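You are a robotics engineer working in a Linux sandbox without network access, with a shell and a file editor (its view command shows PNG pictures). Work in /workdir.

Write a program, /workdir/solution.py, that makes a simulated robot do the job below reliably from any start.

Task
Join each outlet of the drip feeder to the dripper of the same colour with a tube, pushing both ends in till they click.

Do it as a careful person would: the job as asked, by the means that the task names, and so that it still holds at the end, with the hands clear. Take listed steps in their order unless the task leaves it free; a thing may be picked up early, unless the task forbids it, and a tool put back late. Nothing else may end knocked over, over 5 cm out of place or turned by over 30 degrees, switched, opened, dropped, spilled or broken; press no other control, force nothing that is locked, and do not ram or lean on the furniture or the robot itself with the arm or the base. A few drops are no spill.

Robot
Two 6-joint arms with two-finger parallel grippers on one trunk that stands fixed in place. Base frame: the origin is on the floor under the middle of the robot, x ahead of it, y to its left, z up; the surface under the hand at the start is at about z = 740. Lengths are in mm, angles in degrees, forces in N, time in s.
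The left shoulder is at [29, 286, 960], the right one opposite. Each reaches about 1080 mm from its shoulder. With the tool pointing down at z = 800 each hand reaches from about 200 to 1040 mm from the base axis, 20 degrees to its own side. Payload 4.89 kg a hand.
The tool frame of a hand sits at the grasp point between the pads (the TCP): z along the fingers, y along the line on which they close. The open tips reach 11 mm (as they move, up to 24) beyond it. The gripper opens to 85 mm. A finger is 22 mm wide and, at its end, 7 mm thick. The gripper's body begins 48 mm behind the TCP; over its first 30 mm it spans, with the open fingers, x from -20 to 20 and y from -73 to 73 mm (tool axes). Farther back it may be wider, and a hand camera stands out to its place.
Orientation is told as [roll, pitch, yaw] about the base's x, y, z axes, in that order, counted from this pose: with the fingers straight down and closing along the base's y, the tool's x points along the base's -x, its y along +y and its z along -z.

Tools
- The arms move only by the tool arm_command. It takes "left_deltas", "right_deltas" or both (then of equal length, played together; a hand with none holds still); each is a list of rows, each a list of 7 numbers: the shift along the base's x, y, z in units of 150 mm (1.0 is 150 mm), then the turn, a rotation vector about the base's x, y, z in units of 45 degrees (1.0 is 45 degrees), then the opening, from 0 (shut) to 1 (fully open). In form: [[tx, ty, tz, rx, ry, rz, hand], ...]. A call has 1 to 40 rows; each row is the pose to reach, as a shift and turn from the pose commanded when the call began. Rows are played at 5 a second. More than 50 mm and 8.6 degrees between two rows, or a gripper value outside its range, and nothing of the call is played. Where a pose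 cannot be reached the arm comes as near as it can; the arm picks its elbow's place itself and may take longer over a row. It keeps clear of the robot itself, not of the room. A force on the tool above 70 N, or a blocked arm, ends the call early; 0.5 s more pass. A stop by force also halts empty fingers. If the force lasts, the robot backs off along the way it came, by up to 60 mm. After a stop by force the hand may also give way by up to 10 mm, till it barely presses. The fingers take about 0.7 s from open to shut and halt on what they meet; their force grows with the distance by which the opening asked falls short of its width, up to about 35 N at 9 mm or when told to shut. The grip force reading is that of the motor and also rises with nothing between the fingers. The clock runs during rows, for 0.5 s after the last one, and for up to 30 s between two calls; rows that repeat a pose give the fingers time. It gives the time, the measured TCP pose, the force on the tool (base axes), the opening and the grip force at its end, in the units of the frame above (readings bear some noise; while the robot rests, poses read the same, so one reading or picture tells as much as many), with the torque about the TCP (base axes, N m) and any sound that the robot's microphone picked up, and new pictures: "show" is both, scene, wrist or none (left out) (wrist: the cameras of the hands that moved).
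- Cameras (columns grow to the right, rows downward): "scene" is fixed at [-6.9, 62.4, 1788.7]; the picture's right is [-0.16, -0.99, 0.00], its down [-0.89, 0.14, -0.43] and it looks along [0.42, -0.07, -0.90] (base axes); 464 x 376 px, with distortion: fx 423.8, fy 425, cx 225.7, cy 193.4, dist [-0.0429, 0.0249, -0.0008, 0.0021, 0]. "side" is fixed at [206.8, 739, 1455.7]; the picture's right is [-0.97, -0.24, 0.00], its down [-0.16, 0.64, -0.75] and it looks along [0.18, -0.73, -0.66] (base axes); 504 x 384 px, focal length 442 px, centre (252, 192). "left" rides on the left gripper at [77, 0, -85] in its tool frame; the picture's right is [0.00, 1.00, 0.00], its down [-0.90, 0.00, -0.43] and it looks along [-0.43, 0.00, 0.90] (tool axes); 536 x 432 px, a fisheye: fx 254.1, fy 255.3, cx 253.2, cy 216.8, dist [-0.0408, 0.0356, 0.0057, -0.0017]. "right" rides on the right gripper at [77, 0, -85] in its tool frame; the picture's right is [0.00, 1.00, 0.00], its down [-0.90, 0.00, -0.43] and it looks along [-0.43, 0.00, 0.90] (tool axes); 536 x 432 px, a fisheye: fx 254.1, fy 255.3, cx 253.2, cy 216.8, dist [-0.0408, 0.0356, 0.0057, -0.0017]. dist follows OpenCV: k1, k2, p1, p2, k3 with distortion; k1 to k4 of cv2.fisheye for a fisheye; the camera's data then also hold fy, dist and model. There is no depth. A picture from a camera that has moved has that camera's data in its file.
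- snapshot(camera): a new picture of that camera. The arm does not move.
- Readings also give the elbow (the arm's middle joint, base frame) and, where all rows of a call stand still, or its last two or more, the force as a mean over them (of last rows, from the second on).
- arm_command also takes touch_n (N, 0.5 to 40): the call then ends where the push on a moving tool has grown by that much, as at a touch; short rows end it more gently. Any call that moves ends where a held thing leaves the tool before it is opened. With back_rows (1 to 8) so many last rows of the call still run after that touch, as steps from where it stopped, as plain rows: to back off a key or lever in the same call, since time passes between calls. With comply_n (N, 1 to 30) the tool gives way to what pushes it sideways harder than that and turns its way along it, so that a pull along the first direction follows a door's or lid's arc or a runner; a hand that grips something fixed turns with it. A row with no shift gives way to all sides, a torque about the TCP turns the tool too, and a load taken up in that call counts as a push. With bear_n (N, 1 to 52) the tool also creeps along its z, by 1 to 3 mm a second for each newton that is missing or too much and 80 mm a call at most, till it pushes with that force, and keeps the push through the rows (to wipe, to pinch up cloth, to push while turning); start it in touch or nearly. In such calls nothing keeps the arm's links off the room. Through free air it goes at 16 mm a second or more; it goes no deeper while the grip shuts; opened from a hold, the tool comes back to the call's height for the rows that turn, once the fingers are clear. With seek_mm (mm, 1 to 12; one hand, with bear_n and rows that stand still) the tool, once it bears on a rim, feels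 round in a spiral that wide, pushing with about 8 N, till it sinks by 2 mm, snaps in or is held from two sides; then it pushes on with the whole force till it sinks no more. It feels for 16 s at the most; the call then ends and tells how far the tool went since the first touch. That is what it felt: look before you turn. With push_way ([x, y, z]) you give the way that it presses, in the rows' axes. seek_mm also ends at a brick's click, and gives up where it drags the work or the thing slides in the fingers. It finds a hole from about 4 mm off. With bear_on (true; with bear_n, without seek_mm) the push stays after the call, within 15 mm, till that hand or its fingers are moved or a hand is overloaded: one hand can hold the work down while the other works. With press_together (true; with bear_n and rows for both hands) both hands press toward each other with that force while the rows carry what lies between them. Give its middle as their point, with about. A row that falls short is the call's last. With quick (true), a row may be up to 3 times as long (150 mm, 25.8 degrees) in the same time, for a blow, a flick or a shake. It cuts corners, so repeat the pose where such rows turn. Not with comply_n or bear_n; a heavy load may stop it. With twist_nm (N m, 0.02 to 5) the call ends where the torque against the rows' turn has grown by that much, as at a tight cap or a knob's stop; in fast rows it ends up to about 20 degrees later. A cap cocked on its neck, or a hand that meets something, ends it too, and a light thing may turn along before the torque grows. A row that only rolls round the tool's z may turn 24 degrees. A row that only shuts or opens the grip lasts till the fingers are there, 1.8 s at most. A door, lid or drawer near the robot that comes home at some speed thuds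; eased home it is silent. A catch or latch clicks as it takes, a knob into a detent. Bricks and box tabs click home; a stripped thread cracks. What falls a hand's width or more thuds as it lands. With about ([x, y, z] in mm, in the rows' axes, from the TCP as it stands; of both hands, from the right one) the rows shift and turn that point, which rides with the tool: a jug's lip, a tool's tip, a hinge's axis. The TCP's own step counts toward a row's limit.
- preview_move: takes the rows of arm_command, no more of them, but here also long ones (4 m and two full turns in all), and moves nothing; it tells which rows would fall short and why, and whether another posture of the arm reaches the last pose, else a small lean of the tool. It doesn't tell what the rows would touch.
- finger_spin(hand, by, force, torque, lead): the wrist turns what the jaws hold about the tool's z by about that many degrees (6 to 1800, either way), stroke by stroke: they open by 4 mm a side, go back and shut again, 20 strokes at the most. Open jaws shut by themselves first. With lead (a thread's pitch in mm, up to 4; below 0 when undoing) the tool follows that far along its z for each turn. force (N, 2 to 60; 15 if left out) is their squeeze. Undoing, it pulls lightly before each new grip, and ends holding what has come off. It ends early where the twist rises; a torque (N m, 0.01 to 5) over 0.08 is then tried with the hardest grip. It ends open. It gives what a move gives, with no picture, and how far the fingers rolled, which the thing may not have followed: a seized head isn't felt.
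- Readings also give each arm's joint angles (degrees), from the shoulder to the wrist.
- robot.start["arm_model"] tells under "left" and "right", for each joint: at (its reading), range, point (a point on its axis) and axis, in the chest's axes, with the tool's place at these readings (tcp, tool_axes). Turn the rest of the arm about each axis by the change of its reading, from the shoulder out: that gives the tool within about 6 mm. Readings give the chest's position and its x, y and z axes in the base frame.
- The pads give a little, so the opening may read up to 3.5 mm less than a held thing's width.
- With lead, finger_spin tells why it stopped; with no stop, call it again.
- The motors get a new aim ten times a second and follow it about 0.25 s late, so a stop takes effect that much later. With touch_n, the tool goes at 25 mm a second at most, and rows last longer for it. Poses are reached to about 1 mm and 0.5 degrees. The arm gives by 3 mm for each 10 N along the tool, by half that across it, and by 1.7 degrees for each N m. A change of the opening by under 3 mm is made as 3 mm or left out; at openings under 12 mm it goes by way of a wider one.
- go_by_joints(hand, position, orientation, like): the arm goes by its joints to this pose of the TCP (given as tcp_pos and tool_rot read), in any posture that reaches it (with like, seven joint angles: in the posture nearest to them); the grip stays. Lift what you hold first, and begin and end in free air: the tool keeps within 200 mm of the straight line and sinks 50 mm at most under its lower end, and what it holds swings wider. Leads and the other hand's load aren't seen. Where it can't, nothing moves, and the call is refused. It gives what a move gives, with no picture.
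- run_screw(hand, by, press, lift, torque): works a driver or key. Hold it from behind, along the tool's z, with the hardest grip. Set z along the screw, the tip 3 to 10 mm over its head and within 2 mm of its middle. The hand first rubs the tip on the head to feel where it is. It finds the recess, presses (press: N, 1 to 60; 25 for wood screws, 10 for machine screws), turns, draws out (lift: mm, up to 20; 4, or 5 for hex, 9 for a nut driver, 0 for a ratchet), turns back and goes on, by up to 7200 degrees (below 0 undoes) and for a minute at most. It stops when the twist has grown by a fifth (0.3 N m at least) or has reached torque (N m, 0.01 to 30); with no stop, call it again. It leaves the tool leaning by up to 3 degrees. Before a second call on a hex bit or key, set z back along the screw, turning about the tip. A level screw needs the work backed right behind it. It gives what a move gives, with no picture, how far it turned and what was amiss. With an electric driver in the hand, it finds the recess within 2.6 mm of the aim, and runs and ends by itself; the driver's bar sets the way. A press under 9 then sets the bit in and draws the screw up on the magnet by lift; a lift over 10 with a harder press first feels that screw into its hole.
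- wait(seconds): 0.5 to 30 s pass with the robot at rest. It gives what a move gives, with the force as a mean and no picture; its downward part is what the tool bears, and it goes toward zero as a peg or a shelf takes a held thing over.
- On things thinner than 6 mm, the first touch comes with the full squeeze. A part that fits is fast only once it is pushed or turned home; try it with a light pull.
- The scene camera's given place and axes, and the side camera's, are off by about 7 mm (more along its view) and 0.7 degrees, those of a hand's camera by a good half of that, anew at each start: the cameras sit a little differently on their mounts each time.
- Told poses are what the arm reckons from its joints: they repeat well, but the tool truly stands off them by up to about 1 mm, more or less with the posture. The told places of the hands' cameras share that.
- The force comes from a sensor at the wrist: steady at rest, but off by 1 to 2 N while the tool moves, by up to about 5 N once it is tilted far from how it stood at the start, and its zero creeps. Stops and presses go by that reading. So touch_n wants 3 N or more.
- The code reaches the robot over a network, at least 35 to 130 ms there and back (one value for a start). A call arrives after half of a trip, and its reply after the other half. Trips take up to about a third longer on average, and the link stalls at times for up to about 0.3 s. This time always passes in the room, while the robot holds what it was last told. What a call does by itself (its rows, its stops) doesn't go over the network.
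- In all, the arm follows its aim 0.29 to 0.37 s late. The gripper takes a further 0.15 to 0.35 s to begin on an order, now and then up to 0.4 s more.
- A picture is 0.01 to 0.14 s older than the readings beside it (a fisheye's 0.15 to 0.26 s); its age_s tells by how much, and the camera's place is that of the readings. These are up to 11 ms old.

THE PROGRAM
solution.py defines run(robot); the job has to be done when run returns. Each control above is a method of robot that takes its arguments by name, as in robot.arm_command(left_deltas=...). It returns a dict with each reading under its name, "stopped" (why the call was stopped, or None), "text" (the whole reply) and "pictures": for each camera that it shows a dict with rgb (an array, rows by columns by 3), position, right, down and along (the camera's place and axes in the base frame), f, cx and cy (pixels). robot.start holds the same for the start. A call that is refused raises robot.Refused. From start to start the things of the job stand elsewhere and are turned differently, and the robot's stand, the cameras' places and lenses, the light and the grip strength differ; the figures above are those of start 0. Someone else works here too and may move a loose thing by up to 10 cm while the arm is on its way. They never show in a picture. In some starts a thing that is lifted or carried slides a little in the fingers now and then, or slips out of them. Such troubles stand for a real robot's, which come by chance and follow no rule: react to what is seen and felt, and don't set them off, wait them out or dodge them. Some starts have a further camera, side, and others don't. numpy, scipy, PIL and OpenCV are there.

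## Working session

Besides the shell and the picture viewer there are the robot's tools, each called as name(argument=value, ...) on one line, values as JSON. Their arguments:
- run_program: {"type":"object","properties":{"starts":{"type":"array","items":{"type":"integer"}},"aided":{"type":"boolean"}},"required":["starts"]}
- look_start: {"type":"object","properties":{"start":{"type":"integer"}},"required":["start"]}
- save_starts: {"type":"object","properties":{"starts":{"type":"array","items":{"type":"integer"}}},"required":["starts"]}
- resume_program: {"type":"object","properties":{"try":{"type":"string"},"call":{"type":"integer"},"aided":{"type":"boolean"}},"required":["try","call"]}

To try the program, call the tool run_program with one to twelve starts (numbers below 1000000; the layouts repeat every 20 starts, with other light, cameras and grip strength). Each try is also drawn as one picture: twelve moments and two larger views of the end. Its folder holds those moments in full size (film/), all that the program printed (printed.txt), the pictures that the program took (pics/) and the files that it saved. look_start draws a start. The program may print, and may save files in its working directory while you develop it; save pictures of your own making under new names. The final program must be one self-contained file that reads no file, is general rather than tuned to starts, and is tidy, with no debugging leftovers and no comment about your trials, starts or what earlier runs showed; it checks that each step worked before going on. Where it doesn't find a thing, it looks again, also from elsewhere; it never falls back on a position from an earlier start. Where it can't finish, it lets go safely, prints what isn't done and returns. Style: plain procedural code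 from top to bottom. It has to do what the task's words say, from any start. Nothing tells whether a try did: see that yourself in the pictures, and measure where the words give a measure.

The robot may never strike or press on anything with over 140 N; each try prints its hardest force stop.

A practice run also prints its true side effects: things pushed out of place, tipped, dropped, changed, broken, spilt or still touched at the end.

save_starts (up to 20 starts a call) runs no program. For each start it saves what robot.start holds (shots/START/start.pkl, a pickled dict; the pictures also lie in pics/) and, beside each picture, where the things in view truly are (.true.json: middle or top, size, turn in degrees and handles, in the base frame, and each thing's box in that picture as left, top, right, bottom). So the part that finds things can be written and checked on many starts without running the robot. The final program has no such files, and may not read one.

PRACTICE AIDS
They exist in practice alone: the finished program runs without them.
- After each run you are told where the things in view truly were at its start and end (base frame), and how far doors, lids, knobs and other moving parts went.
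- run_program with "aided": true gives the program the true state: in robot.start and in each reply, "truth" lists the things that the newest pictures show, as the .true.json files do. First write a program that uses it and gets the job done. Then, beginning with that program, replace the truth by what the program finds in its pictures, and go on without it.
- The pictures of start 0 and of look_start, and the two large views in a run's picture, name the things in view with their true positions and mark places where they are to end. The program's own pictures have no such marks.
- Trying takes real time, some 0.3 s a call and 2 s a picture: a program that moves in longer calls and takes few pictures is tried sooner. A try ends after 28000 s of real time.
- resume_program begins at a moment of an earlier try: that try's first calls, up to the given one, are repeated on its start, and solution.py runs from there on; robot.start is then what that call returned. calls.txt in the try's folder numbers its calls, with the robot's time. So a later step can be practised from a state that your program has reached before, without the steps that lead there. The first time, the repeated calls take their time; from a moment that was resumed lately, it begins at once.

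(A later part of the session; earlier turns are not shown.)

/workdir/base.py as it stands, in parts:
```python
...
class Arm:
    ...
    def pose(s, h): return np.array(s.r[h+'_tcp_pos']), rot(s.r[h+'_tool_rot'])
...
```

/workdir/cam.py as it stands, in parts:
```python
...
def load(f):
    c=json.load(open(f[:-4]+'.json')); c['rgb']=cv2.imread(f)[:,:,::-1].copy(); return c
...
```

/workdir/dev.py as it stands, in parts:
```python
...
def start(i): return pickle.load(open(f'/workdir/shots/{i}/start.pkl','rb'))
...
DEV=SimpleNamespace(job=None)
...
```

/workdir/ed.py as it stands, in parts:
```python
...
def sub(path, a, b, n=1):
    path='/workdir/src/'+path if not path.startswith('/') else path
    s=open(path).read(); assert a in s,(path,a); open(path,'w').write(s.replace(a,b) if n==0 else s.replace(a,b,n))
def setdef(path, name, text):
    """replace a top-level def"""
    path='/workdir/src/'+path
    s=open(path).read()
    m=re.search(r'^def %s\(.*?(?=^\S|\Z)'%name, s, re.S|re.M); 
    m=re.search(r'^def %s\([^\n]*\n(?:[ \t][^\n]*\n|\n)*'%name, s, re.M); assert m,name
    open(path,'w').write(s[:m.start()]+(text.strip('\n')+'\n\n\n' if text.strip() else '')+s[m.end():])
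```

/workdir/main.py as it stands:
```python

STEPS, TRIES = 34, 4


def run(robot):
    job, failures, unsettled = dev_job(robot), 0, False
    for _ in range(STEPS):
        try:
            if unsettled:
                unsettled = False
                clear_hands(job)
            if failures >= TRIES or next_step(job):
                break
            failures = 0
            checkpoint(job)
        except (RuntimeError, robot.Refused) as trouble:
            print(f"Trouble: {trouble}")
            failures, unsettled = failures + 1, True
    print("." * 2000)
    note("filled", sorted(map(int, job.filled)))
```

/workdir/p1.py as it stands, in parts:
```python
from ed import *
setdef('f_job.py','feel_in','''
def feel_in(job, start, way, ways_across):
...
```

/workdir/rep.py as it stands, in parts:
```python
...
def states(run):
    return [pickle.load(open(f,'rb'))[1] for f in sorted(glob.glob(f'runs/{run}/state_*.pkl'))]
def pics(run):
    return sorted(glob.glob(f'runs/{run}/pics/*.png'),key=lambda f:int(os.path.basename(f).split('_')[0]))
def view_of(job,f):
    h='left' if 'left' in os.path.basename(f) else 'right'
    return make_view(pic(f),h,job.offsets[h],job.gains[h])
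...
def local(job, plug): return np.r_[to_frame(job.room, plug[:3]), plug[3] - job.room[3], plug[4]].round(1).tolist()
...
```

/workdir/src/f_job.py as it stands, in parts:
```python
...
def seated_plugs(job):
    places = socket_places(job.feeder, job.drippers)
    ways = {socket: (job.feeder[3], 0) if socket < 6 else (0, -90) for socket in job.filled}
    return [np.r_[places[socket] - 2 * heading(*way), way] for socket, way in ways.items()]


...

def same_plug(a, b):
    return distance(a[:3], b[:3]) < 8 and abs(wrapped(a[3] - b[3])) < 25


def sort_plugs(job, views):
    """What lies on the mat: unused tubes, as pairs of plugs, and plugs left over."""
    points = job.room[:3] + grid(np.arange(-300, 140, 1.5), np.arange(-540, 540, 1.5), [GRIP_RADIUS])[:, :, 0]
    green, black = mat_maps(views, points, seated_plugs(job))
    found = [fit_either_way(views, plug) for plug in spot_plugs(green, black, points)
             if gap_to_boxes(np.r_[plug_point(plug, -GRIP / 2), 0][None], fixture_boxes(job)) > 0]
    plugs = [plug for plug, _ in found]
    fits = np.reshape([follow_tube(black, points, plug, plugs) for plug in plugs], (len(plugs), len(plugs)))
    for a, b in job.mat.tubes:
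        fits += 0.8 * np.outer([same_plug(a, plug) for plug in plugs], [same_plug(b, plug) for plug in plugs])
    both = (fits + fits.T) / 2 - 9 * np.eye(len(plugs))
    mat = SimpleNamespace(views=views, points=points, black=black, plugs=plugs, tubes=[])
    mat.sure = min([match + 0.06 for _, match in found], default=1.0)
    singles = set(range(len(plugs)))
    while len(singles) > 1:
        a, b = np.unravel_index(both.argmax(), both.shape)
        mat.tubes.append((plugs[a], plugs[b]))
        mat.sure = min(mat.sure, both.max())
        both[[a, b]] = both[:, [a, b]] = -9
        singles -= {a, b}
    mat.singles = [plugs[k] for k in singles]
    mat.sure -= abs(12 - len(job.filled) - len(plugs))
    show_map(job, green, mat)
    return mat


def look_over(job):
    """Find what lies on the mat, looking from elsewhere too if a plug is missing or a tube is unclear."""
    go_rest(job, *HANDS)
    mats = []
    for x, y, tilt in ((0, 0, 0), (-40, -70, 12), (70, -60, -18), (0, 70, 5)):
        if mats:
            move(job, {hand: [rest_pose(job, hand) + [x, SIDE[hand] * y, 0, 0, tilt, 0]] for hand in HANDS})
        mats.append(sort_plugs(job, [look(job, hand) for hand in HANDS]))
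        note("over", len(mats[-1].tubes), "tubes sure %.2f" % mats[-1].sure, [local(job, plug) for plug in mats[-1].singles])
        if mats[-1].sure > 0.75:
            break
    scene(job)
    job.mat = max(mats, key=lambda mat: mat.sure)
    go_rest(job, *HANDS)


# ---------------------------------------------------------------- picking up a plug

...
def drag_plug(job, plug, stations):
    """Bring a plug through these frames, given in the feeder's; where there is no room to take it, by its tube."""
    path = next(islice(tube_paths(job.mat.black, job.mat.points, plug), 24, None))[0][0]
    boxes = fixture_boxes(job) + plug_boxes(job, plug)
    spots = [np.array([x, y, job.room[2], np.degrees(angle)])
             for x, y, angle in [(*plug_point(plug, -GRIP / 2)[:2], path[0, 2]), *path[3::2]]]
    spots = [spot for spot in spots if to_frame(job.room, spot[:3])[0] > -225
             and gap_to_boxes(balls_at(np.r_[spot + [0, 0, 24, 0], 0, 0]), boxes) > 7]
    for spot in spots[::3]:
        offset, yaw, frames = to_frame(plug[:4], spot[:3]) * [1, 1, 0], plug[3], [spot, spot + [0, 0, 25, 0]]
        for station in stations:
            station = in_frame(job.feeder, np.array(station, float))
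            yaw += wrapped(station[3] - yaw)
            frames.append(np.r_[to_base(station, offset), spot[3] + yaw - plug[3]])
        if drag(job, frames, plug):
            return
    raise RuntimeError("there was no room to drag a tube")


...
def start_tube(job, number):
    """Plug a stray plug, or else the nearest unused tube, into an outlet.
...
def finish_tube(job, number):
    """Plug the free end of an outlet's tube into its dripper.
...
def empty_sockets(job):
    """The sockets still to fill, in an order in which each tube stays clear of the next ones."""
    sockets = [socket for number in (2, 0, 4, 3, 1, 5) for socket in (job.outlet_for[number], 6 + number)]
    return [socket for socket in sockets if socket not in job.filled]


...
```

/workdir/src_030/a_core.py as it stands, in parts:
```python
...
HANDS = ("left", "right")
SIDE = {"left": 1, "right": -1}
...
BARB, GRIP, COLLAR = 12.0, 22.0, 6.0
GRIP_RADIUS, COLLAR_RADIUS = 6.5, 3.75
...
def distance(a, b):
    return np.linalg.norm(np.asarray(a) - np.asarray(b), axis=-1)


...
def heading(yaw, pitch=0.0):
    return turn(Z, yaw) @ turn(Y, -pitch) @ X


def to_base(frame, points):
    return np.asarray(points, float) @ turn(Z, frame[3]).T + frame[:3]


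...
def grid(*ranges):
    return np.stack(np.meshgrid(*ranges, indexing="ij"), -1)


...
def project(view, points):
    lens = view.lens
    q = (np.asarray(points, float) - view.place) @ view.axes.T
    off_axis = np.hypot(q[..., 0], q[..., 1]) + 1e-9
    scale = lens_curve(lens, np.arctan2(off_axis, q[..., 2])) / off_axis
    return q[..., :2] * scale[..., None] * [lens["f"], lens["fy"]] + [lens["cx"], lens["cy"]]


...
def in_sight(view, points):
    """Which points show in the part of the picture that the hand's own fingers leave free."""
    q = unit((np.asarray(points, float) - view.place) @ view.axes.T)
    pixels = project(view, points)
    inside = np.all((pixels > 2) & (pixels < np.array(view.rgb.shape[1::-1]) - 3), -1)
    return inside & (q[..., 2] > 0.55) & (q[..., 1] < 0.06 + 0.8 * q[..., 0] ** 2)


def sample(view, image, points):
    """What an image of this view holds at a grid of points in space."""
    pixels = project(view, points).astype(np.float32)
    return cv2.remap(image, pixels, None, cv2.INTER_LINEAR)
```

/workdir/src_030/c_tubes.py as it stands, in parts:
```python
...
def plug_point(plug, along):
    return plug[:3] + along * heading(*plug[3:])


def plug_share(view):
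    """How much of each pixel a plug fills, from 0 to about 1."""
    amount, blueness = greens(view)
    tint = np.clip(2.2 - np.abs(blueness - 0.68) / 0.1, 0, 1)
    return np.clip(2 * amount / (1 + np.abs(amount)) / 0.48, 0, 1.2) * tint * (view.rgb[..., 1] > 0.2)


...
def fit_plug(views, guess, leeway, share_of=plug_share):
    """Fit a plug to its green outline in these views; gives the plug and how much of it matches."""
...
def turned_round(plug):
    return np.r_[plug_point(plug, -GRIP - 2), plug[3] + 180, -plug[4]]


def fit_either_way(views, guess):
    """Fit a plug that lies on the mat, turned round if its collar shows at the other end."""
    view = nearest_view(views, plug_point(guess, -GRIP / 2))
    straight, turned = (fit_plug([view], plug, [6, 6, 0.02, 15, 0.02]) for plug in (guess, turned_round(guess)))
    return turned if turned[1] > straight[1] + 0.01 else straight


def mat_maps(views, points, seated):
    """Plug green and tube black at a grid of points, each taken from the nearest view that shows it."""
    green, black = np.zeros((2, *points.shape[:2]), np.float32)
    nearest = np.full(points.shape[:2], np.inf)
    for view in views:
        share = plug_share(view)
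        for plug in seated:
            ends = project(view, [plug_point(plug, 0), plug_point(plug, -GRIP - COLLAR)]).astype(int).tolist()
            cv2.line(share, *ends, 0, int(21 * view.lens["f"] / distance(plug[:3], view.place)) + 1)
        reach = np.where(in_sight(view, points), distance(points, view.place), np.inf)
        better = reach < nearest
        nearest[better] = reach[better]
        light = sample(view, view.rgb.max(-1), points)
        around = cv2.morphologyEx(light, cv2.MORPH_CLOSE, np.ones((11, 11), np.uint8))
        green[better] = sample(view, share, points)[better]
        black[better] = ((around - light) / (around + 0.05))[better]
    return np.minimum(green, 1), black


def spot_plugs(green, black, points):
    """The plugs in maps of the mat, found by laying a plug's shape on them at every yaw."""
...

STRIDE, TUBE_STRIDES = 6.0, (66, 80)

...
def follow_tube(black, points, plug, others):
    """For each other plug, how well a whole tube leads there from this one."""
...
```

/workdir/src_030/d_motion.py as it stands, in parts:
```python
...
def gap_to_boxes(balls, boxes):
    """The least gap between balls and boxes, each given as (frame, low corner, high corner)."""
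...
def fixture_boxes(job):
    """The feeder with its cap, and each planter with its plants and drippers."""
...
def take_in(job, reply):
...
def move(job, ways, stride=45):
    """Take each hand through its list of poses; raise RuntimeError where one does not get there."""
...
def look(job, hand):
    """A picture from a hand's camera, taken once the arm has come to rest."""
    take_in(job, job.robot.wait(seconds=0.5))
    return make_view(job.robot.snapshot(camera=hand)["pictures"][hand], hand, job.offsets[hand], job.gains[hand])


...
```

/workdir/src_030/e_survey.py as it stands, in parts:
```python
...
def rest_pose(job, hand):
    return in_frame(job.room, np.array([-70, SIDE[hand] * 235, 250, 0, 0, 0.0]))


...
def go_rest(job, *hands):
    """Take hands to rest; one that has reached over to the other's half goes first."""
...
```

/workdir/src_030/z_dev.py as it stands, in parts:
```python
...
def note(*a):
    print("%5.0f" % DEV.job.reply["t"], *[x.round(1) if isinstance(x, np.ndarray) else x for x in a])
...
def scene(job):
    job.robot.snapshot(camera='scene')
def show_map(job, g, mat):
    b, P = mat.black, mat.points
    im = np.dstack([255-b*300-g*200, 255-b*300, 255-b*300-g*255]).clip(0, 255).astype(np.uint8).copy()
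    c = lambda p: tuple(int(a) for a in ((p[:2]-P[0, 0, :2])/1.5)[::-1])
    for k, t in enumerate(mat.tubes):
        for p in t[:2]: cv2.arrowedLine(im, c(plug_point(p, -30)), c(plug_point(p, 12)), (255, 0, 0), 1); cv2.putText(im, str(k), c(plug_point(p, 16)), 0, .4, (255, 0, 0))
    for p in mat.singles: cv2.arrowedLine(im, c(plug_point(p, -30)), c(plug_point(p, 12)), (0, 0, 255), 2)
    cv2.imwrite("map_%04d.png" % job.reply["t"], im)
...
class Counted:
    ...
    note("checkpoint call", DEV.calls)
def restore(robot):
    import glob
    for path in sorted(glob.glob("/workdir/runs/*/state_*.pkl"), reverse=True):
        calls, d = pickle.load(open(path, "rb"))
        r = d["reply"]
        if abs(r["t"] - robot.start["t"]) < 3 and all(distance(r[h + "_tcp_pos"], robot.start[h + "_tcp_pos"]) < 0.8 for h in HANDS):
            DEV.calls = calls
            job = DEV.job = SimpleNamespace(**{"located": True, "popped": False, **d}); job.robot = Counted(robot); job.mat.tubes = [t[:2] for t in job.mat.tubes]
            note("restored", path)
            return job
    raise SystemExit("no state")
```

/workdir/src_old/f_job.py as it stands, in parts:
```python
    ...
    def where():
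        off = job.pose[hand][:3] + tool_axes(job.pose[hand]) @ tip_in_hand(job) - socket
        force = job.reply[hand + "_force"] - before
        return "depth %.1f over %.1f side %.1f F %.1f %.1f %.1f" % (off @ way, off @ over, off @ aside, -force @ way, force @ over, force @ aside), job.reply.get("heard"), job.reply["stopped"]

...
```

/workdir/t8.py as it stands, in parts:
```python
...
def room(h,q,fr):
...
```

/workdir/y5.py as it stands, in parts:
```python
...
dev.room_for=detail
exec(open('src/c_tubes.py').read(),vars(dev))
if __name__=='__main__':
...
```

```bash
cd /workdir && python3 - <<'E'
from ed import *
f='c_tubes.py'
setdef(f,'mat_maps','''def loose_share(view, known):
    """Plug green in a view, with the known plugs blotted out."""
    share = plug_share(view)
    for plug in known:
        ends = project(view, [plug_point(plug, 0), plug_point(plug, -GRIP - COLLAR)]).astype(int).tolist()
        cv2.line(share, *ends, 0, int(21 * view.lens["f"] / distance(plug[:3], view.place)) + 1)
    return share


def dark_lines(light):
    """How much darker than its surroundings each pixel of a thin line is, from 0 to 1."""
    around = cv2.morphologyEx(light, cv2.MORPH_CLOSE, np.ones((11, 11), np.uint8))
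    return (around - light) / (around + 0.05)


def mat_maps(views, points, seated):
    """Plug green and tube black at a grid of points, each taken from the nearest view that shows it."""
    green, black = np.zeros((2, *points.shape[:2]), np.float32)
    nearest = np.full(points.shape[:2], np.inf)
    for view in views:
        reach = np.where(in_sight(view, points), distance(points, view.place), np.inf)
        better = reach < nearest
        nearest[better] = reach[better]
        green[better] = sample(view, loose_share(view, seated), points)[better]
        black[better] = dark_lines(sample(view, view.rgb.max(-1), points))[better]
    return np.minimum(green, 1), black
''')
sub(f,'''STRIDE, TUBE_STRIDES''','''def spot_in_space(views, points, known):
    """A plug that need not lie flat: it is where every view shows green, and its tail points along a dark line."""
    shares = [np.minimum(loose_share(view, known), 1) for view in views]
    shown = [in_sight(view, points) & (distance(points, view.place) < 480) for view in views]
    score = sum(sample(view, cv2.erode(share, None), points) * seen for view, share, seen in zip(views, shares, shown))
    score /= sum(shown) + 1
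    best = np.unravel_index(score.argmax(), score.shape)
    note("  space", score.max())
    if score[best] < 0.3:
        return None
    middle = points[(distance(points, points[best]) < 20) & (score > 0.7 * score[best])].mean(0)
    angles = grid(np.arange(-180, 180, 7.5), np.arange(-75, 76, 7.5)).reshape(-1, 2)
    lines = middle + np.array([heading(*pair) for pair in angles])[:, None] * np.arange(9, -48, -3)[:, None]
    votes = sum(sample(view, share, lines[:, :8]).mean(1) + sample(view, dark_lines(view.rgb.max(-1)), lines[:, 10:]).mean(1)
                for view, share, seen in zip(views, shares, shown) if seen[best])
    guess = np.r_[middle + (GRIP / 2 + 1) * heading(*angles[votes.argmax()]), angles[votes.argmax()]]
    clear = [view for view, share, seen in zip(views, shares, shown) if seen[best] and sample(view, share, middle[None, None]) > 0.5]
    plug, match = fit_plug(clear, guess, [6, 6, 6, 5, 5])
    note("  space", guess, plug, match, len(clear))
    return plug


STRIDE, TUBE_STRIDES''')
E
cat > z3.py <<'E'
from rep import *
import time
def allovers(run):
    S=states(run); P=[f for f in pics(run) if not os.path.basename(f).startswith('000')]
    snaps=[float(l.split()[1]) for l in open(f'runs/{run}/calls.txt') if 'snapshot' in l]
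    for i,f in enumerate(P):
        if 'scene' in f and i<len(snaps):
            t=snaps[i]; s=[x for x in S if x['reply']['t']<t]
            if not s: continue
            job=SimpleNamespace(**s[-1]); job.mat=SimpleNamespace(tubes=[x[:2] for x in job.mat.tubes])
            j=i
            while j>=2 and 'left' in P[j-2] and 'right' in P[j-1] and snaps[j-1]-snaps[j-2]<1.6 and snaps[j]-snaps[j-1]<6: j-=2
            yield job,[view_of(job,g) for g in P[j:i]],t
if __name__=='__main__':
  for run in sys.argv[1:]:
    for job,V,t in allovers(run):
        if len(V)<=2: continue
        m=max((sort_plugs(job,V[k:k+2]) for k in range(0,len(V),2)),key=lambda m:m.sure)
        t0=time.time()
        pts=to_base(job.room, grid(np.arange(-260,110,4.0),np.arange(-500,500,4.0),np.arange(6,110,4.0)).reshape(93,-1,3))
        p=spot_in_space(V,pts,seated_plugs(job)+[x for tb in m.tubes for x in tb if m.sure>.5 or len(job.filled)<10])
        print(run,t,len(V),'sure %.2f'%m.sure,[local(job,x) for x in m.singles],'->',p is not None and local(job,p),p is not None and plug_point(p,-9),'%.1fs'%(time.time()-t0))
E
python3 z3.py 032_start6017 032_start345602 031_start91 032_start234510 032_start5013
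```

```text
  space 0.7319039
  space [427.58 136.59 814.61 172.5   22.5 ] [427.47 136.41 816.41 174.74  22.16] 0.6280332936025061 4
032_start6017 602.9 8 sure 0.40 [[10.1, 208.9, 6.5, -6.5, -0.0]] -> [-20.8, 205.9, 67.7, 174.1, 22.2] [435.77 135.64 813.02] 1.9s
  space 0.6993552
  space [426.86 138.41 813.28 165.     7.5 ] [426.8  136.47 815.72 175.25  17.22] 0.63098468783249 3
032_start6017 642.3 6 sure 0.77 [[-13.4, 211.8, 6.5, 173.8, 0.0]] -> [-21.5, 206.0, 67.0, 174.6, 17.2] [435.37 135.76 813.06] 1.4s
  space 0.7131685
  space [427.77 138.46 814.28 165.    15.  ] [427.44 136.63 816.27 174.48  20.96] 0.645892471730942 3
032_start6017 660.5 6 sure 0.78 [[-13.5, 212.3, 6.5, 172.5, 0.0]] -> [-20.8, 206.1, 67.6, 173.9, 21.0] [435.81 135.82 813.05] 1.5s
  space 0.5855444
  space [635.29  32.81 809.35  -7.5    0.  ] [637.93  32.47 801.9   -6.87 -17.34] 0.5581180999435903 2
032_start345602 602.3 4 sure 0.96 [[-189.5, 386.7, 6.5, 91.1, 0.0]] -> [5.9, 201.3, 53.2, -4.7, -17.3] [629.4   33.49 804.58] 1.0s
  space 0.8177529
  space [478.04  42.64 758.12 157.5  -45.  ] [477.22  42.16 757.78 163.09 -42.93] 0.758216145836555 5
032_start345602 656.3 8 sure 0.00 [] -> [-155.1, 204.8, 9.0, 165.3, -42.9] [483.53  40.24 763.91] 2.1s
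  space 0.8
  space [487.2   53.57 756.   157.5  -45.  ] [487.58  53.35 759.61 159.1  -41.33] 0.8781986624610923 4
032_start345602 709.9 8 sure 0.00 [] -> [-145.1, 216.4, 10.9, 161.3, -41.3] [493.89  50.94 765.55] 1.9s
  space 0.8
  space [486.56  53.8  757.02 157.5  -37.5 ] [487.48  53.33 759.97 159.41 -38.97] 0.8792652772440637 4
032_start345602 754.7 8 sure 0.00 [] -> [-145.2, 216.4, 11.2, 161.6, -39.0] [494.03  50.87 765.63] 1.9s
  space 0.59732985
  space [399.28 157.94 749.03 -60.   -75.  ] [399.04 155.89 740.75 -77.28 -65.39] 0.5387296627335078 2
031_start91 640.0 4 sure 0.94 [[-145.0, 214.4, 6.5, 73.3, -0.0]] -> [-145.4, 201.0, -7.7, -74.0, -65.4] [398.22 159.54 748.94] 1.1s
  space 0.6473301
  space [350.4   37.17 763.72  75.    15.  ] [348.68  37.   757.68  78.81  17.25] 0.5979276593965624 3
032_start234510 678.7 4 sure 0.94 [[-147.8, 215.2, 6.5, 74.1, -0.0]] -> [-147.6, 214.6, 9.4, 74.7, 17.3] [347.01  28.57 755.01] 1.2s
  space 0.57999974
  space [454.17 125.86 767.39  75.    22.5 ] [455.44 130.58 759.01  77.53  21.64] 0.7507993128028488 2
032_start5013 666.3 4 sure 0.95 [[-147.4, 214.1, 6.5, 72.7, -0.0]] -> [-147.6, 213.5, 11.2, 74.2, 21.6] [453.64 122.41 755.69] 1.0s
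```

```bash
cd /workdir && python3 - <<'E'
from ed import *
f='c_tubes.py'
sub(f,'''    plug, match = fit_plug(clear, guess, [6, 6, 6, 5, 5])
    note("  space", guess, plug, match, len(clear))
''','''    plug, match = fit_plug(clear, guess, [6, 6, 6, 5, 5])
    note("  space", guess, plug, match, len(clear))
    p2, m2 = fit_plug(clear, turned_round(plug), [6, 6, 6, 5, 5])
    note("  turned", p2, m2, np.array([[fit_plug([v], p, [.02]*5)[1] for v in clear] for p in (plug,p2)]))
    DEV.ims += [crop(v, plug) for v in clear[:4]] + [np.zeros((240,240,3))] * (4 - len(clear[:4]))
''')
E
cat >> dev.py <<'E'
DEV.ims=[]
def crop(v,plug,h=30,sc=4):
    c=project(v,plug_point(plug,-11)).astype(int); im=np.pad(v.lens['rgb'],((h,h),(h,h),(0,0)))[c[1]:c[1]+2*h,c[0]:c[0]+2*h]
    return cv2.resize(im,None,fx=sc,fy=sc,interpolation=cv2.INTER_CUBIC)
E
echo "  save('v/a.png',DEV.ims[:4]+DEV.ims[12:20]+DEV.ims[28:32],4)" >> z3.py; python3 z3.py 032_start6017 032_start345602 031_start91 032_start234510 032_start5013
```

```text
  space 0.7319039
  space [427.58 136.59 814.61 172.5   22.5 ] [427.47 136.41 816.41 174.74  22.16] 0.6280332936025061 4
  turned [450.48 134.51 805.75 355.82 -21.87] 0.6475193199670883 [[0.72 0.63 0.82 0.67]
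 [0.72 0.65 0.86 0.67]]
032_start6017 602.9 8 sure 0.40 [[10.1, 208.9, 6.5, -6.5, -0.0]] -> [-20.8, 205.9, 67.7, 174.1, 22.2] [435.77 135.64 813.02] 2.7s
  space 0.6993552
  space [426.86 138.41 813.28 165.     7.5 ] [426.8  136.47 815.72 175.25  17.22] 0.63098468783249 3
  turned [450.45 134.91 806.25 356.95 -21.12] 0.6520698714147224 [[0.71 0.63 0.82]
 [0.72 0.65 0.86]]
032_start6017 642.3 6 sure 0.77 [[-13.4, 211.8, 6.5, 173.8, 0.0]] -> [-21.5, 206.0, 67.0, 174.6, 17.2] [435.37 135.76 813.06] 1.8s
  space 0.7131685
  space [427.77 138.46 814.28 165.    15.  ] [427.44 136.63 816.27 174.48  20.96] 0.645892471730942 3
  turned [450.65 135.   805.59 357.24 -22.7 ] 0.6693501712366758 [[0.69 0.65 0.82]
 [0.7  0.67 0.86]]
032_start6017 660.5 6 sure 0.78 [[-13.5, 212.3, 6.5, 172.5, 0.0]] -> [-20.8, 206.1, 67.6, 173.9, 21.0] [435.81 135.82 813.05] 1.8s
  space 0.5855444
  space [635.29  32.81 809.35  -7.5    0.  ] [637.93  32.47 801.9   -6.87 -17.34] 0.5581180999435903 2
  turned [615.45  35.51 811.7  171.86  23.79] 0.5779424084330003 [[0.7  0.56]
 [0.68 0.58]]
032_start345602 602.3 4 sure 0.96 [[-189.5, 386.7, 6.5, 91.1, 0.0]] -> [5.9, 201.3, 53.2, -4.7, -17.3] [629.4   33.49 804.58] 1.5s
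  space 0.8177529
  space [478.04  42.64 758.12 157.5  -45.  ] [477.22  42.16 757.78 163.09 -42.93] 0.758216145836555 5
  turned [493.99  37.11 774.61 343.32  43.31] 0.7377106646759778 [[0.91 0.89 0.76 0.91 0.91]
 [0.88 0.85 0.74 0.89 0.87]]
032_start345602 656.3 8 sure 0.00 [] -> [-155.1, 204.8, 9.0, 165.3, -42.9] [483.53  40.24 763.91] 2.4s
  space 0.8
  space [487.2   53.57 756.   157.5  -45.  ] [487.58  53.35 759.61 159.1  -41.33] 0.8781986624610923 4
  turned [504.36  47.11 776.36 339.92  42.17] 0.830725343053724 [[0.91 0.88 0.88 0.9 ]
 [0.87 0.83 0.87 0.86]]
032_start345602 709.9 8 sure 0.00 [] -> [-145.1, 216.4, 10.9, 161.3, -41.3] [493.89  50.94 765.55] 2.2s
  space 0.8
  space [486.56  53.8  757.02 157.5  -37.5 ] [487.48  53.33 759.97 159.41 -38.97] 0.8792652772440637 4
  turned [504.9   46.83 775.98 339.54  40.31] 0.8215693560147596 [[0.9  0.88 0.88 0.89]
 [0.86 0.82 0.89 0.84]]
032_start345602 754.7 8 sure 0.00 [] -> [-145.2, 216.4, 11.2, 161.6, -39.0] [494.03  50.87 765.63] 2.3s
  space 0.59732985
  space [399.28 157.94 749.03 -60.   -75.  ] [399.04 155.89 740.75 -77.28 -65.39] 0.5387296627335078 2
  turned [398.07 166.17 757.89  88.24  54.76] 0.5780314386935547 [[0.53 0.7 ]
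 [0.55 0.76]]
031_start91 640.0 4 sure 0.94 [[-145.0, 214.4, 6.5, 73.3, -0.0]] -> [-145.4, 201.0, -7.7, -74.0, -65.4] [398.22 159.54 748.94] 1.3s
  space 0.6473301
  space [350.4   37.17 763.72  75.    15.  ] [348.68  37.   757.68  78.81  17.25] 0.5979276593965624 3
  turned [344.31  14.38 747.88 258.68 -25.41] 0.5850180077254498 [[0.6  0.85 0.8 ]
 [0.59 0.79 0.78]]
032_start234510 678.7 4 sure 0.94 [[-147.8, 215.2, 6.5, 74.1, -0.0]] -> [-147.6, 214.6, 9.4, 74.7, 17.3] [347.01  28.57 755.01] 1.4s
  space 0.57999974
  space [454.17 125.86 767.39  75.    22.5 ] [455.44 130.58 759.01  77.53  21.64] 0.7507993128028488 2
  turned [450.43 107.15 750.19 258.17 -21.22] 0.7262840143350553 [[0.87 0.75]
 [0.8  0.73]]
032_start5013 666.3 4 sure 0.95 [[-147.4, 214.1, 6.5, 72.7, -0.0]] -> [-147.6, 213.5, 11.2, 74.2, 21.6] [453.64 122.41 755.69] 1.5s
```

View /workdir/v/a.png

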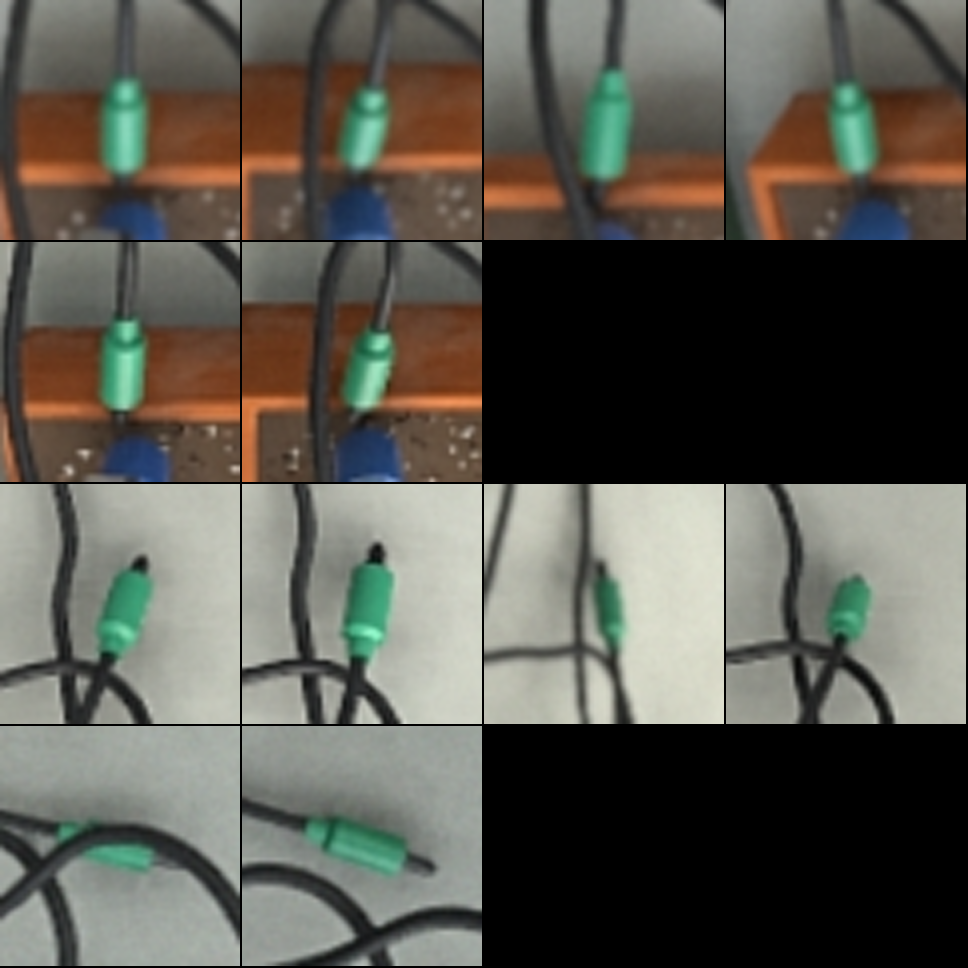

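```bash
cd /workdir && python3 - <<'E'
from ed import *
f='c_tubes.py'
setdef(f,'spot_in_space','''def spot_in_space(views, points, known):
    """A plug that need not lie flat: it is where every view shows green, with a dark line from its tail.

    Gives it with how well it matches, first as it seems to point and then turned round.
    """
    shares = [np.minimum(loose_share(view, known), 1) for view in views]
    shown = [in_sight(view, points) & (distance(points, view.place) < 480) for view in views]
    score = sum(sample(view, cv2.erode(share, None), points) * seen for view, share, seen in zip(views, shares, shown))
    score /= sum(shown) + 1
    best = np.unravel_index(score.argmax(), score.shape)
    note("  space %.2f" % score.max())
    if score[best] < 0.3:
        return []
    middle = points[(distance(points, points[best]) < 20) & (score > 0.7 * score[best])].mean(0)
    clear = [(view, share) for view, share, seen in zip(views, shares, shown)
             if seen[best] and sample(view, share, points)[best] > 0.3]
    angles = grid(np.arange(-180, 180, 7.5), np.arange(-75, 76, 7.5)).reshape(-1, 2)
    lines = middle + np.array([heading(*pair) for pair in angles])[:, None] * np.arange(9, -48, -3)[:, None]
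    votes = sum(sample(view, share, lines[:, :8]).mean(1) + sample(view, dark_lines(view.rgb.max(-1)), lines[:, 10:]).mean(1)
                for view, share in clear)
    guess = np.r_[middle + (GRIP / 2 + 1) * heading(*angles[votes.argmax()]), angles[votes.argmax()]]
    return [fit_plug([view for view, _ in clear], plug, [6, 6, 6, 5, 5]) for plug in (guess, turned_round(guess))]
''')
f='f_job.py'
sub(f,'''def same_plug(a, b):''','''def gap_to_fixtures(job, plug, along):
    return gap_to_boxes(np.r_[plug_point(plug, along), 0][None], fixture_boxes(job))


def same_plug(a, b):''')
setdef(f,'sort_plugs','''def sort_plugs(job, views):
    """What lies on the mat: unused tubes, as pairs of plugs, and plugs left over."""
    points = job.room[:3] + grid(np.arange(-300, 140, 1.5), np.arange(-540, 540, 1.5), [GRIP_RADIUS])[:, :, 0]
    green, black = mat_maps(views, points, seated_plugs(job))
    plugs, clarity = [], [1.0]
    for guess in spot_plugs(green, black, points):
        plug, match = fit_either_way(views, guess)
        if gap_to_fixtures(job, plug, -GRIP / 2) > 0 and all(
                distance(plug_point(plug, -GRIP / 2), plug_point(other, -GRIP / 2)) > 10 for other in plugs):
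            plugs.append(plug)
            clarity.append(match + 0.06)
    fits = np.reshape([follow_tube(black, points, plug, plugs) for plug in plugs], (len(plugs), len(plugs)))
    for a, b in job.mat.tubes:
        fits += 0.8 * np.outer([same_plug(a, plug) for plug in plugs], [same_plug(b, plug) for plug in plugs])
    both = (fits + fits.T) / 2 - 9 * np.eye(len(plugs))
    tubes, left = [], set(range(len(plugs)))
    while len(left) > 1 and len(tubes) < (12 - len(job.filled)) // 2 and both.max() > 0.3:
        a, b = np.unravel_index(both.argmax(), both.shape)
        tubes.append((plugs[a], plugs[b]))
        clarity.append(both.max())
        both[[a, b]] = both[:, [a, b]] = -9
        left -= {a, b}
    singles = [plugs[k] for k in left]
    if len(singles) > 1 or any(gap_to_fixtures(job, plug, -GRIP / 2) < 40 for plug in singles):
        clarity.append(0.5)
    sure = min(clarity) - abs(12 - len(job.filled) - len(plugs))
    mat = SimpleNamespace(views=views, points=points, black=black, plugs=plugs, tubes=tubes, singles=singles, sure=sure)
    show_map(job, green, mat)
    return mat


def find_stray(job, views):
    """Search the space over the mat for a plug that belongs to no unused tube; it may hang or lie on something."""
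    space = grid(np.arange(-260, 110, 4.0), np.arange(-500, 500, 4.0), np.arange(6, 110, 4.0))
    paired = [plug for tube in job.mat.tubes for plug in tube]
    fits = spot_in_space(views, to_base(job.room, space.reshape(len(space), -1, 3)), seated_plugs(job) + paired)
    if fits:
        scores = [match + bonus + (gap_to_fixtures(job, plug, -60) > 0) for (plug, match), bonus in zip(fits, (0.02, 0))]
        job.mat.singles = [fits[np.argmax(scores)][0]]
        job.mat.plugs = paired + job.mat.singles
        note("stray", local(job, job.mat.singles[0]), np.array(scores) * 10)
''')
setdef(f,'look_over','''def look_over(job):
    """Find what lies on the mat, looking from elsewhere too if a plug is missing or a tube is unclear."""
    go_rest(job, *HANDS)
    mats = []
    for x, y, tilt in ((0, 0, 0), (-40, -70, 12), (70, -60, -18), (0, 70, 5)):
        if mats:
            move(job, {hand: [rest_pose(job, hand) + [x, SIDE[hand] * y, 0, 0, tilt, 0]] for hand in HANDS})
        mats.append(sort_plugs(job, [look(job, hand) for hand in HANDS]))
        note("over", len(mats[-1].tubes), "tubes sure %.2f" % mats[-1].sure, [local(job, plug) for plug in mats[-1].singles])
        if mats[-1].sure > 0.75:
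            break
    scene(job)
    job.mat = max(mats, key=lambda mat: mat.sure)
    if job.mat.sure <= 0.75 and len(job.filled) % 2:
        find_stray(job, [view for mat in mats for view in mat.views])
    go_rest(job, *HANDS)
''')
E
cat x3.py | head -60
```

```text
# offline walk through the whole job on every layout, with nominal tubes
from dev import *
import dev,time,sys
F=true_frames()
log=[]
dev.note=lambda *a: log.append(' '.join(str(np.round(x).astype(int).tolist()) if isinstance(x,np.ndarray) else str(x) for x in a))
def mv(job,ways,*a,**k):
    for h,s in ways.items():
        if not teleport(job,h,s): raise RuntimeError('unreachable '+h)
        job.aim[h]=job.pose[h][:3]
dev.move=mv
def sg(job,h,o): job.reply[h+'_width']=4.5 if job.tubegrip else 12.9
dev.set_grip=sg
dev.aim_at_socket=lambda job,place,*a: place
def ph(job,socket,yaw,pitch): mv(job,{job.carrier:[holding(job,socket+12*heading(yaw,pitch),yaw,pitch)]})
dev.push_home=ph
def pt(job,hand,place,*a,**k):
    if not k: 
        if place[2]<job.aim[hand][2]: return
        return mv(job,{hand:[np.r_[place,job.pose[hand][3:]]]})
    job.f=50
dev.press_to=pt
def fo(job,hand):
    f=job.f; job.f=0; return np.array([0,0,f])
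dev.force_on=fo
def pk(job,hand,plug,stance):
    dev.note('pick',to_frame(job.room,plug[:3]),hand,*np.round(stance))
    job.mat.plugs=[o for o in job.mat.plugs if o is not plug]
    pose=grasp_pose(job,plug,*stance); mv(job,{hand:way_down(job,hand,pose)})
    sg(job,hand,0); job.held=np.r_[(plug[:3]-pose[:3])@tool_axes(pose),180,stance[0]]; job.carrier=hand; job.trail=[]
    dev.carry(job,[shifted(pose,25*Z)])
dev.pick=pk

def tp(black,points,plug):
    while True: yield np.array([[np.r_[plug_point(plug,-28-6*k)[:2],np.radians(plug[3]+180)] for k in range(25)]]),None
dev.tube_paths=tp
import os; NEAR=int(os.environ.get('NEAR',0))
def walk(i):
    job=fake_job(i,F); f=F[i]; job.f=0; job.located=True; job.outlet_for=np.array([4,5,3,1,0,2]); job.tubegrip=False
    P=lambda x,y,yaw=90: np.r_[to_base(f,[x,y,6.5]),f[3]+yaw,0]
    tube=lambda x,y:(P(x+22,y),P(x-22,y))
    tubes=[tube(x,y) for x in (-80,-168) for y in (385,100,-186)]
    def setmat(singles=()):
        job.mat=SimpleNamespace(tubes=list(tubes),singles=list(singles),plugs=[p for t in tubes for p in t]+list(singles),black=None,points=None); go_rest(job,*HANDS)
    second={2:(-101,81,76),0:(-198,168),4:(-148,-45),3:(-169,57,77),1:(-110,334,60),5:(-140,214,75)}
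    for n,k in zip((2,0,4,3,1,5),(1,3,1,2,0,0)):
        o=job.outlet_for[n]; setmat()
        if n==3:
            tubes[k]=(P(-163,-186),P(-190,-186)) if NEAR else tubes[k]; setmat(); start_tube(job,o); tubes[k]=(P(-104,-60,84),P(-165,-45)); setmat()
        start_tube(job,o); del tubes[k]
        setmat([P(*second[n])]); finish_tube(job,n)
        if n>2:
            setmat([P(-115,{3:-397,4:-423,5:-355}[n],-110)]); finish_tube(job,n)
        if 6+n not in job.filled: raise RuntimeError('not filled %d'%n)
    go_rest(job,*HANDS)
if __name__=='__main__':
  for i in map(int,sys.argv[1:]):
    log.clear(); t=time.time()
    try: walk(i); ok='ok'
    except RuntimeError as e: ok='FAIL '+str(e)
```

```bash
cd /workdir && python3 - <<'E'
from ed import *
f='f_job.py'
sub(f,'''    spots = [np.array([x, y, job.room[2], np.degrees(angle)])
             for x, y, angle in [(*plug_point(plug, -GRIP / 2)[:2], path[0, 2]), *path[3::2]]]
''','''    spots = [np.r_[plug_point(plug, -back) - GRIP_RADIUS * Z, plug[3] + 180] for back in (GRIP / 2, GRIP, 2 * GRIP)]
    spots += [np.array([x, y, 0, np.degrees(angle)]) for x, y, angle in path[5::2]]
    spots = [np.r_[spot[:2], max(spot[2], job.room[2]), spot[3]] for spot in spots]
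''')
E
cat > z4.py <<'E'
from z3 import *
import x3
dev.note=print
exec(open('src/c_tubes.py').read(),vars(dev))
if __name__=='__main__':
  for job,V,t in allovers(sys.argv[1]):
    if any(abs(t-float(a))<3 for a in sys.argv[2:]):
        mats=[sort_plugs(job,V[k:k+2]) for k in range(0,len(V),2)]; job.mat=max(mats,key=lambda m:m.sure); job.f=0; job.tubegrip=False
        print('==',t,[(round(m.sure,2),len(m.tubes),[local(job,p) for p in m.singles]) for m in mats])
        if job.mat.sure<=.75: find_stray(job,V)
        go_rest(job,*HANDS)
        s=empty_sockets(job)[0]
        try: start_tube(job,s) if s<6 else finish_tube(job,s-6)
        except RuntimeError as e: print('TROUBLE',e)
E
python3 z4.py 032_start6017 603 642;  python3 z4.py 032_start345602 602
```

```text
== 602.9 [(np.float64(-0.18), 1, []), (np.float64(-0.04), 1, []), (np.float64(0.4), 1, [[10.1, 208.9, 6.5, -6.5, -0.0]]), (np.float64(-0.06), 1, [])]
  space 0.73
stray [2.2, 203.7, 57.0, 355.1, -21.9] [ 6.48 16.47]
pick [  2.19 203.74  57.03] left 32.0 0.0 -4.0
dripper 1 yaw 30.0 room 14 swing 240
== 642.3 [(np.float64(0.95), 1, []), (np.float64(0.95), 1, []), (-0.5, 1, [[-13.4, 211.8, 6.5, 173.8, 0.0]])]
pick [-145.38  385.26    6.5 ] left 25.0 0.0 91.0
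outlet 2 50 55
  hold [0 0 0] [ 75. -40. 125.] -15 15
== 602.3 [(np.float64(-0.05), 1, []), (np.float64(-0.04), 1, [])]
  space 0.59
stray [5.9, 201.3, 53.2, -4.7, -17.3] [15.78  5.4 ]
pick [  5.9  201.26  53.15] left 32.0 0.0 -7.0
dripper 1 yaw 30.0 room 11 swing 240
```

```bash
cd /workdir && python3 - <<'E'
from ed import *
setdef('z_dev.py','restore','''def restore(robot):
    import glob
    best = None
    for path in sorted(glob.glob("/workdir/runs/*/state_*.pkl")):
        calls, d = pickle.load(open(path, "rb"))
        r = d["reply"]
        if r["t"] < robot.start["t"] + 3 and np.allclose(d["model"]["left"]["at"], robot.start.get("arm_model", d["model"])["left"]["at"]) and path.startswith(open("/workdir/resume.txt").read().strip()):
            best = path, calls, d
    path, DEV.calls, d = best
    job = DEV.job = SimpleNamespace(**{"located": True, "popped": False, **d}); job.robot = Counted(robot); job.mat.tubes = [t[:2] for t in job.mat.tubes]
    take_in(job, robot.start); job.aim = {h: job.pose[h][:3] for h in HANDS}
    note("restored", path)
    return job
''')
sub('z_dev.py',''' and np.allclose(d["model"]["left"]["at"], robot.start.get("arm_model", d["model"])["left"]["at"])''','')
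sub('/workdir/main.py','''    print("." * 2000)\n''','')
E
echo /workdir/runs/032_start6017/ > resume.txt; ./build.sh; sed -n 484,494p runs/032_start6017/calls.txt | cut -c1-100; cat build.sh lint.py
```

```text
1505 solution.py
484 576.6 s arm_command
485 577.5 s arm_command
486 579.0 s arm_command
487 580.0 s arm_command
488 580.9 s arm_command
489 582.7 s arm_command
490 585.6 s arm_command
491 586.6 s wait
492 586.7 s snapshot
493 587.7 s wait
494 587.8 s snapshot
#!/bin/sh
cd /workdir && cat src/[a-z]_*.py main.py > solution.py && python3 -c "import ast;ast.parse(open('solution.py').read())" && wc -l solution.py
import ast,builtins,sys,symtable
src=open(sys.argv[1] if len(sys.argv)>1 else 'solution.py').read()
top=symtable.symtable(src,'s','exec')
defined={s.get_name() for s in top.get_symbols() if s.is_assigned() or s.is_imported() or s.is_namespace()}|set(dir(builtins))
used=set()
def walk(t):
    for s in t.get_symbols():
        if s.is_referenced() and (s.is_global() or t is top):
            used.add(s.get_name())
            if s.get_name() not in defined: print('undefined',s.get_name(),'in',t.get_name())
    for c in t.get_children(): walk(c)
walk(top)
print('unused:',sorted(defined-used-set(dir(builtins))))
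tree=ast.parse(src)
for f in ast.walk(tree):
    if isinstance(f,ast.FunctionDef):
        names=[n for n in ast.walk(f) if isinstance(n,ast.Name)]
        st={n.id for n in names if isinstance(n.ctx,ast.Store)}|{a.arg for a in f.args.args}; ld={n.id for n in names if isinstance(n.ctx,ast.Load)}
        if st-ld-{'_'}: print('unused local',f.name,st-ld-{'_'})
```

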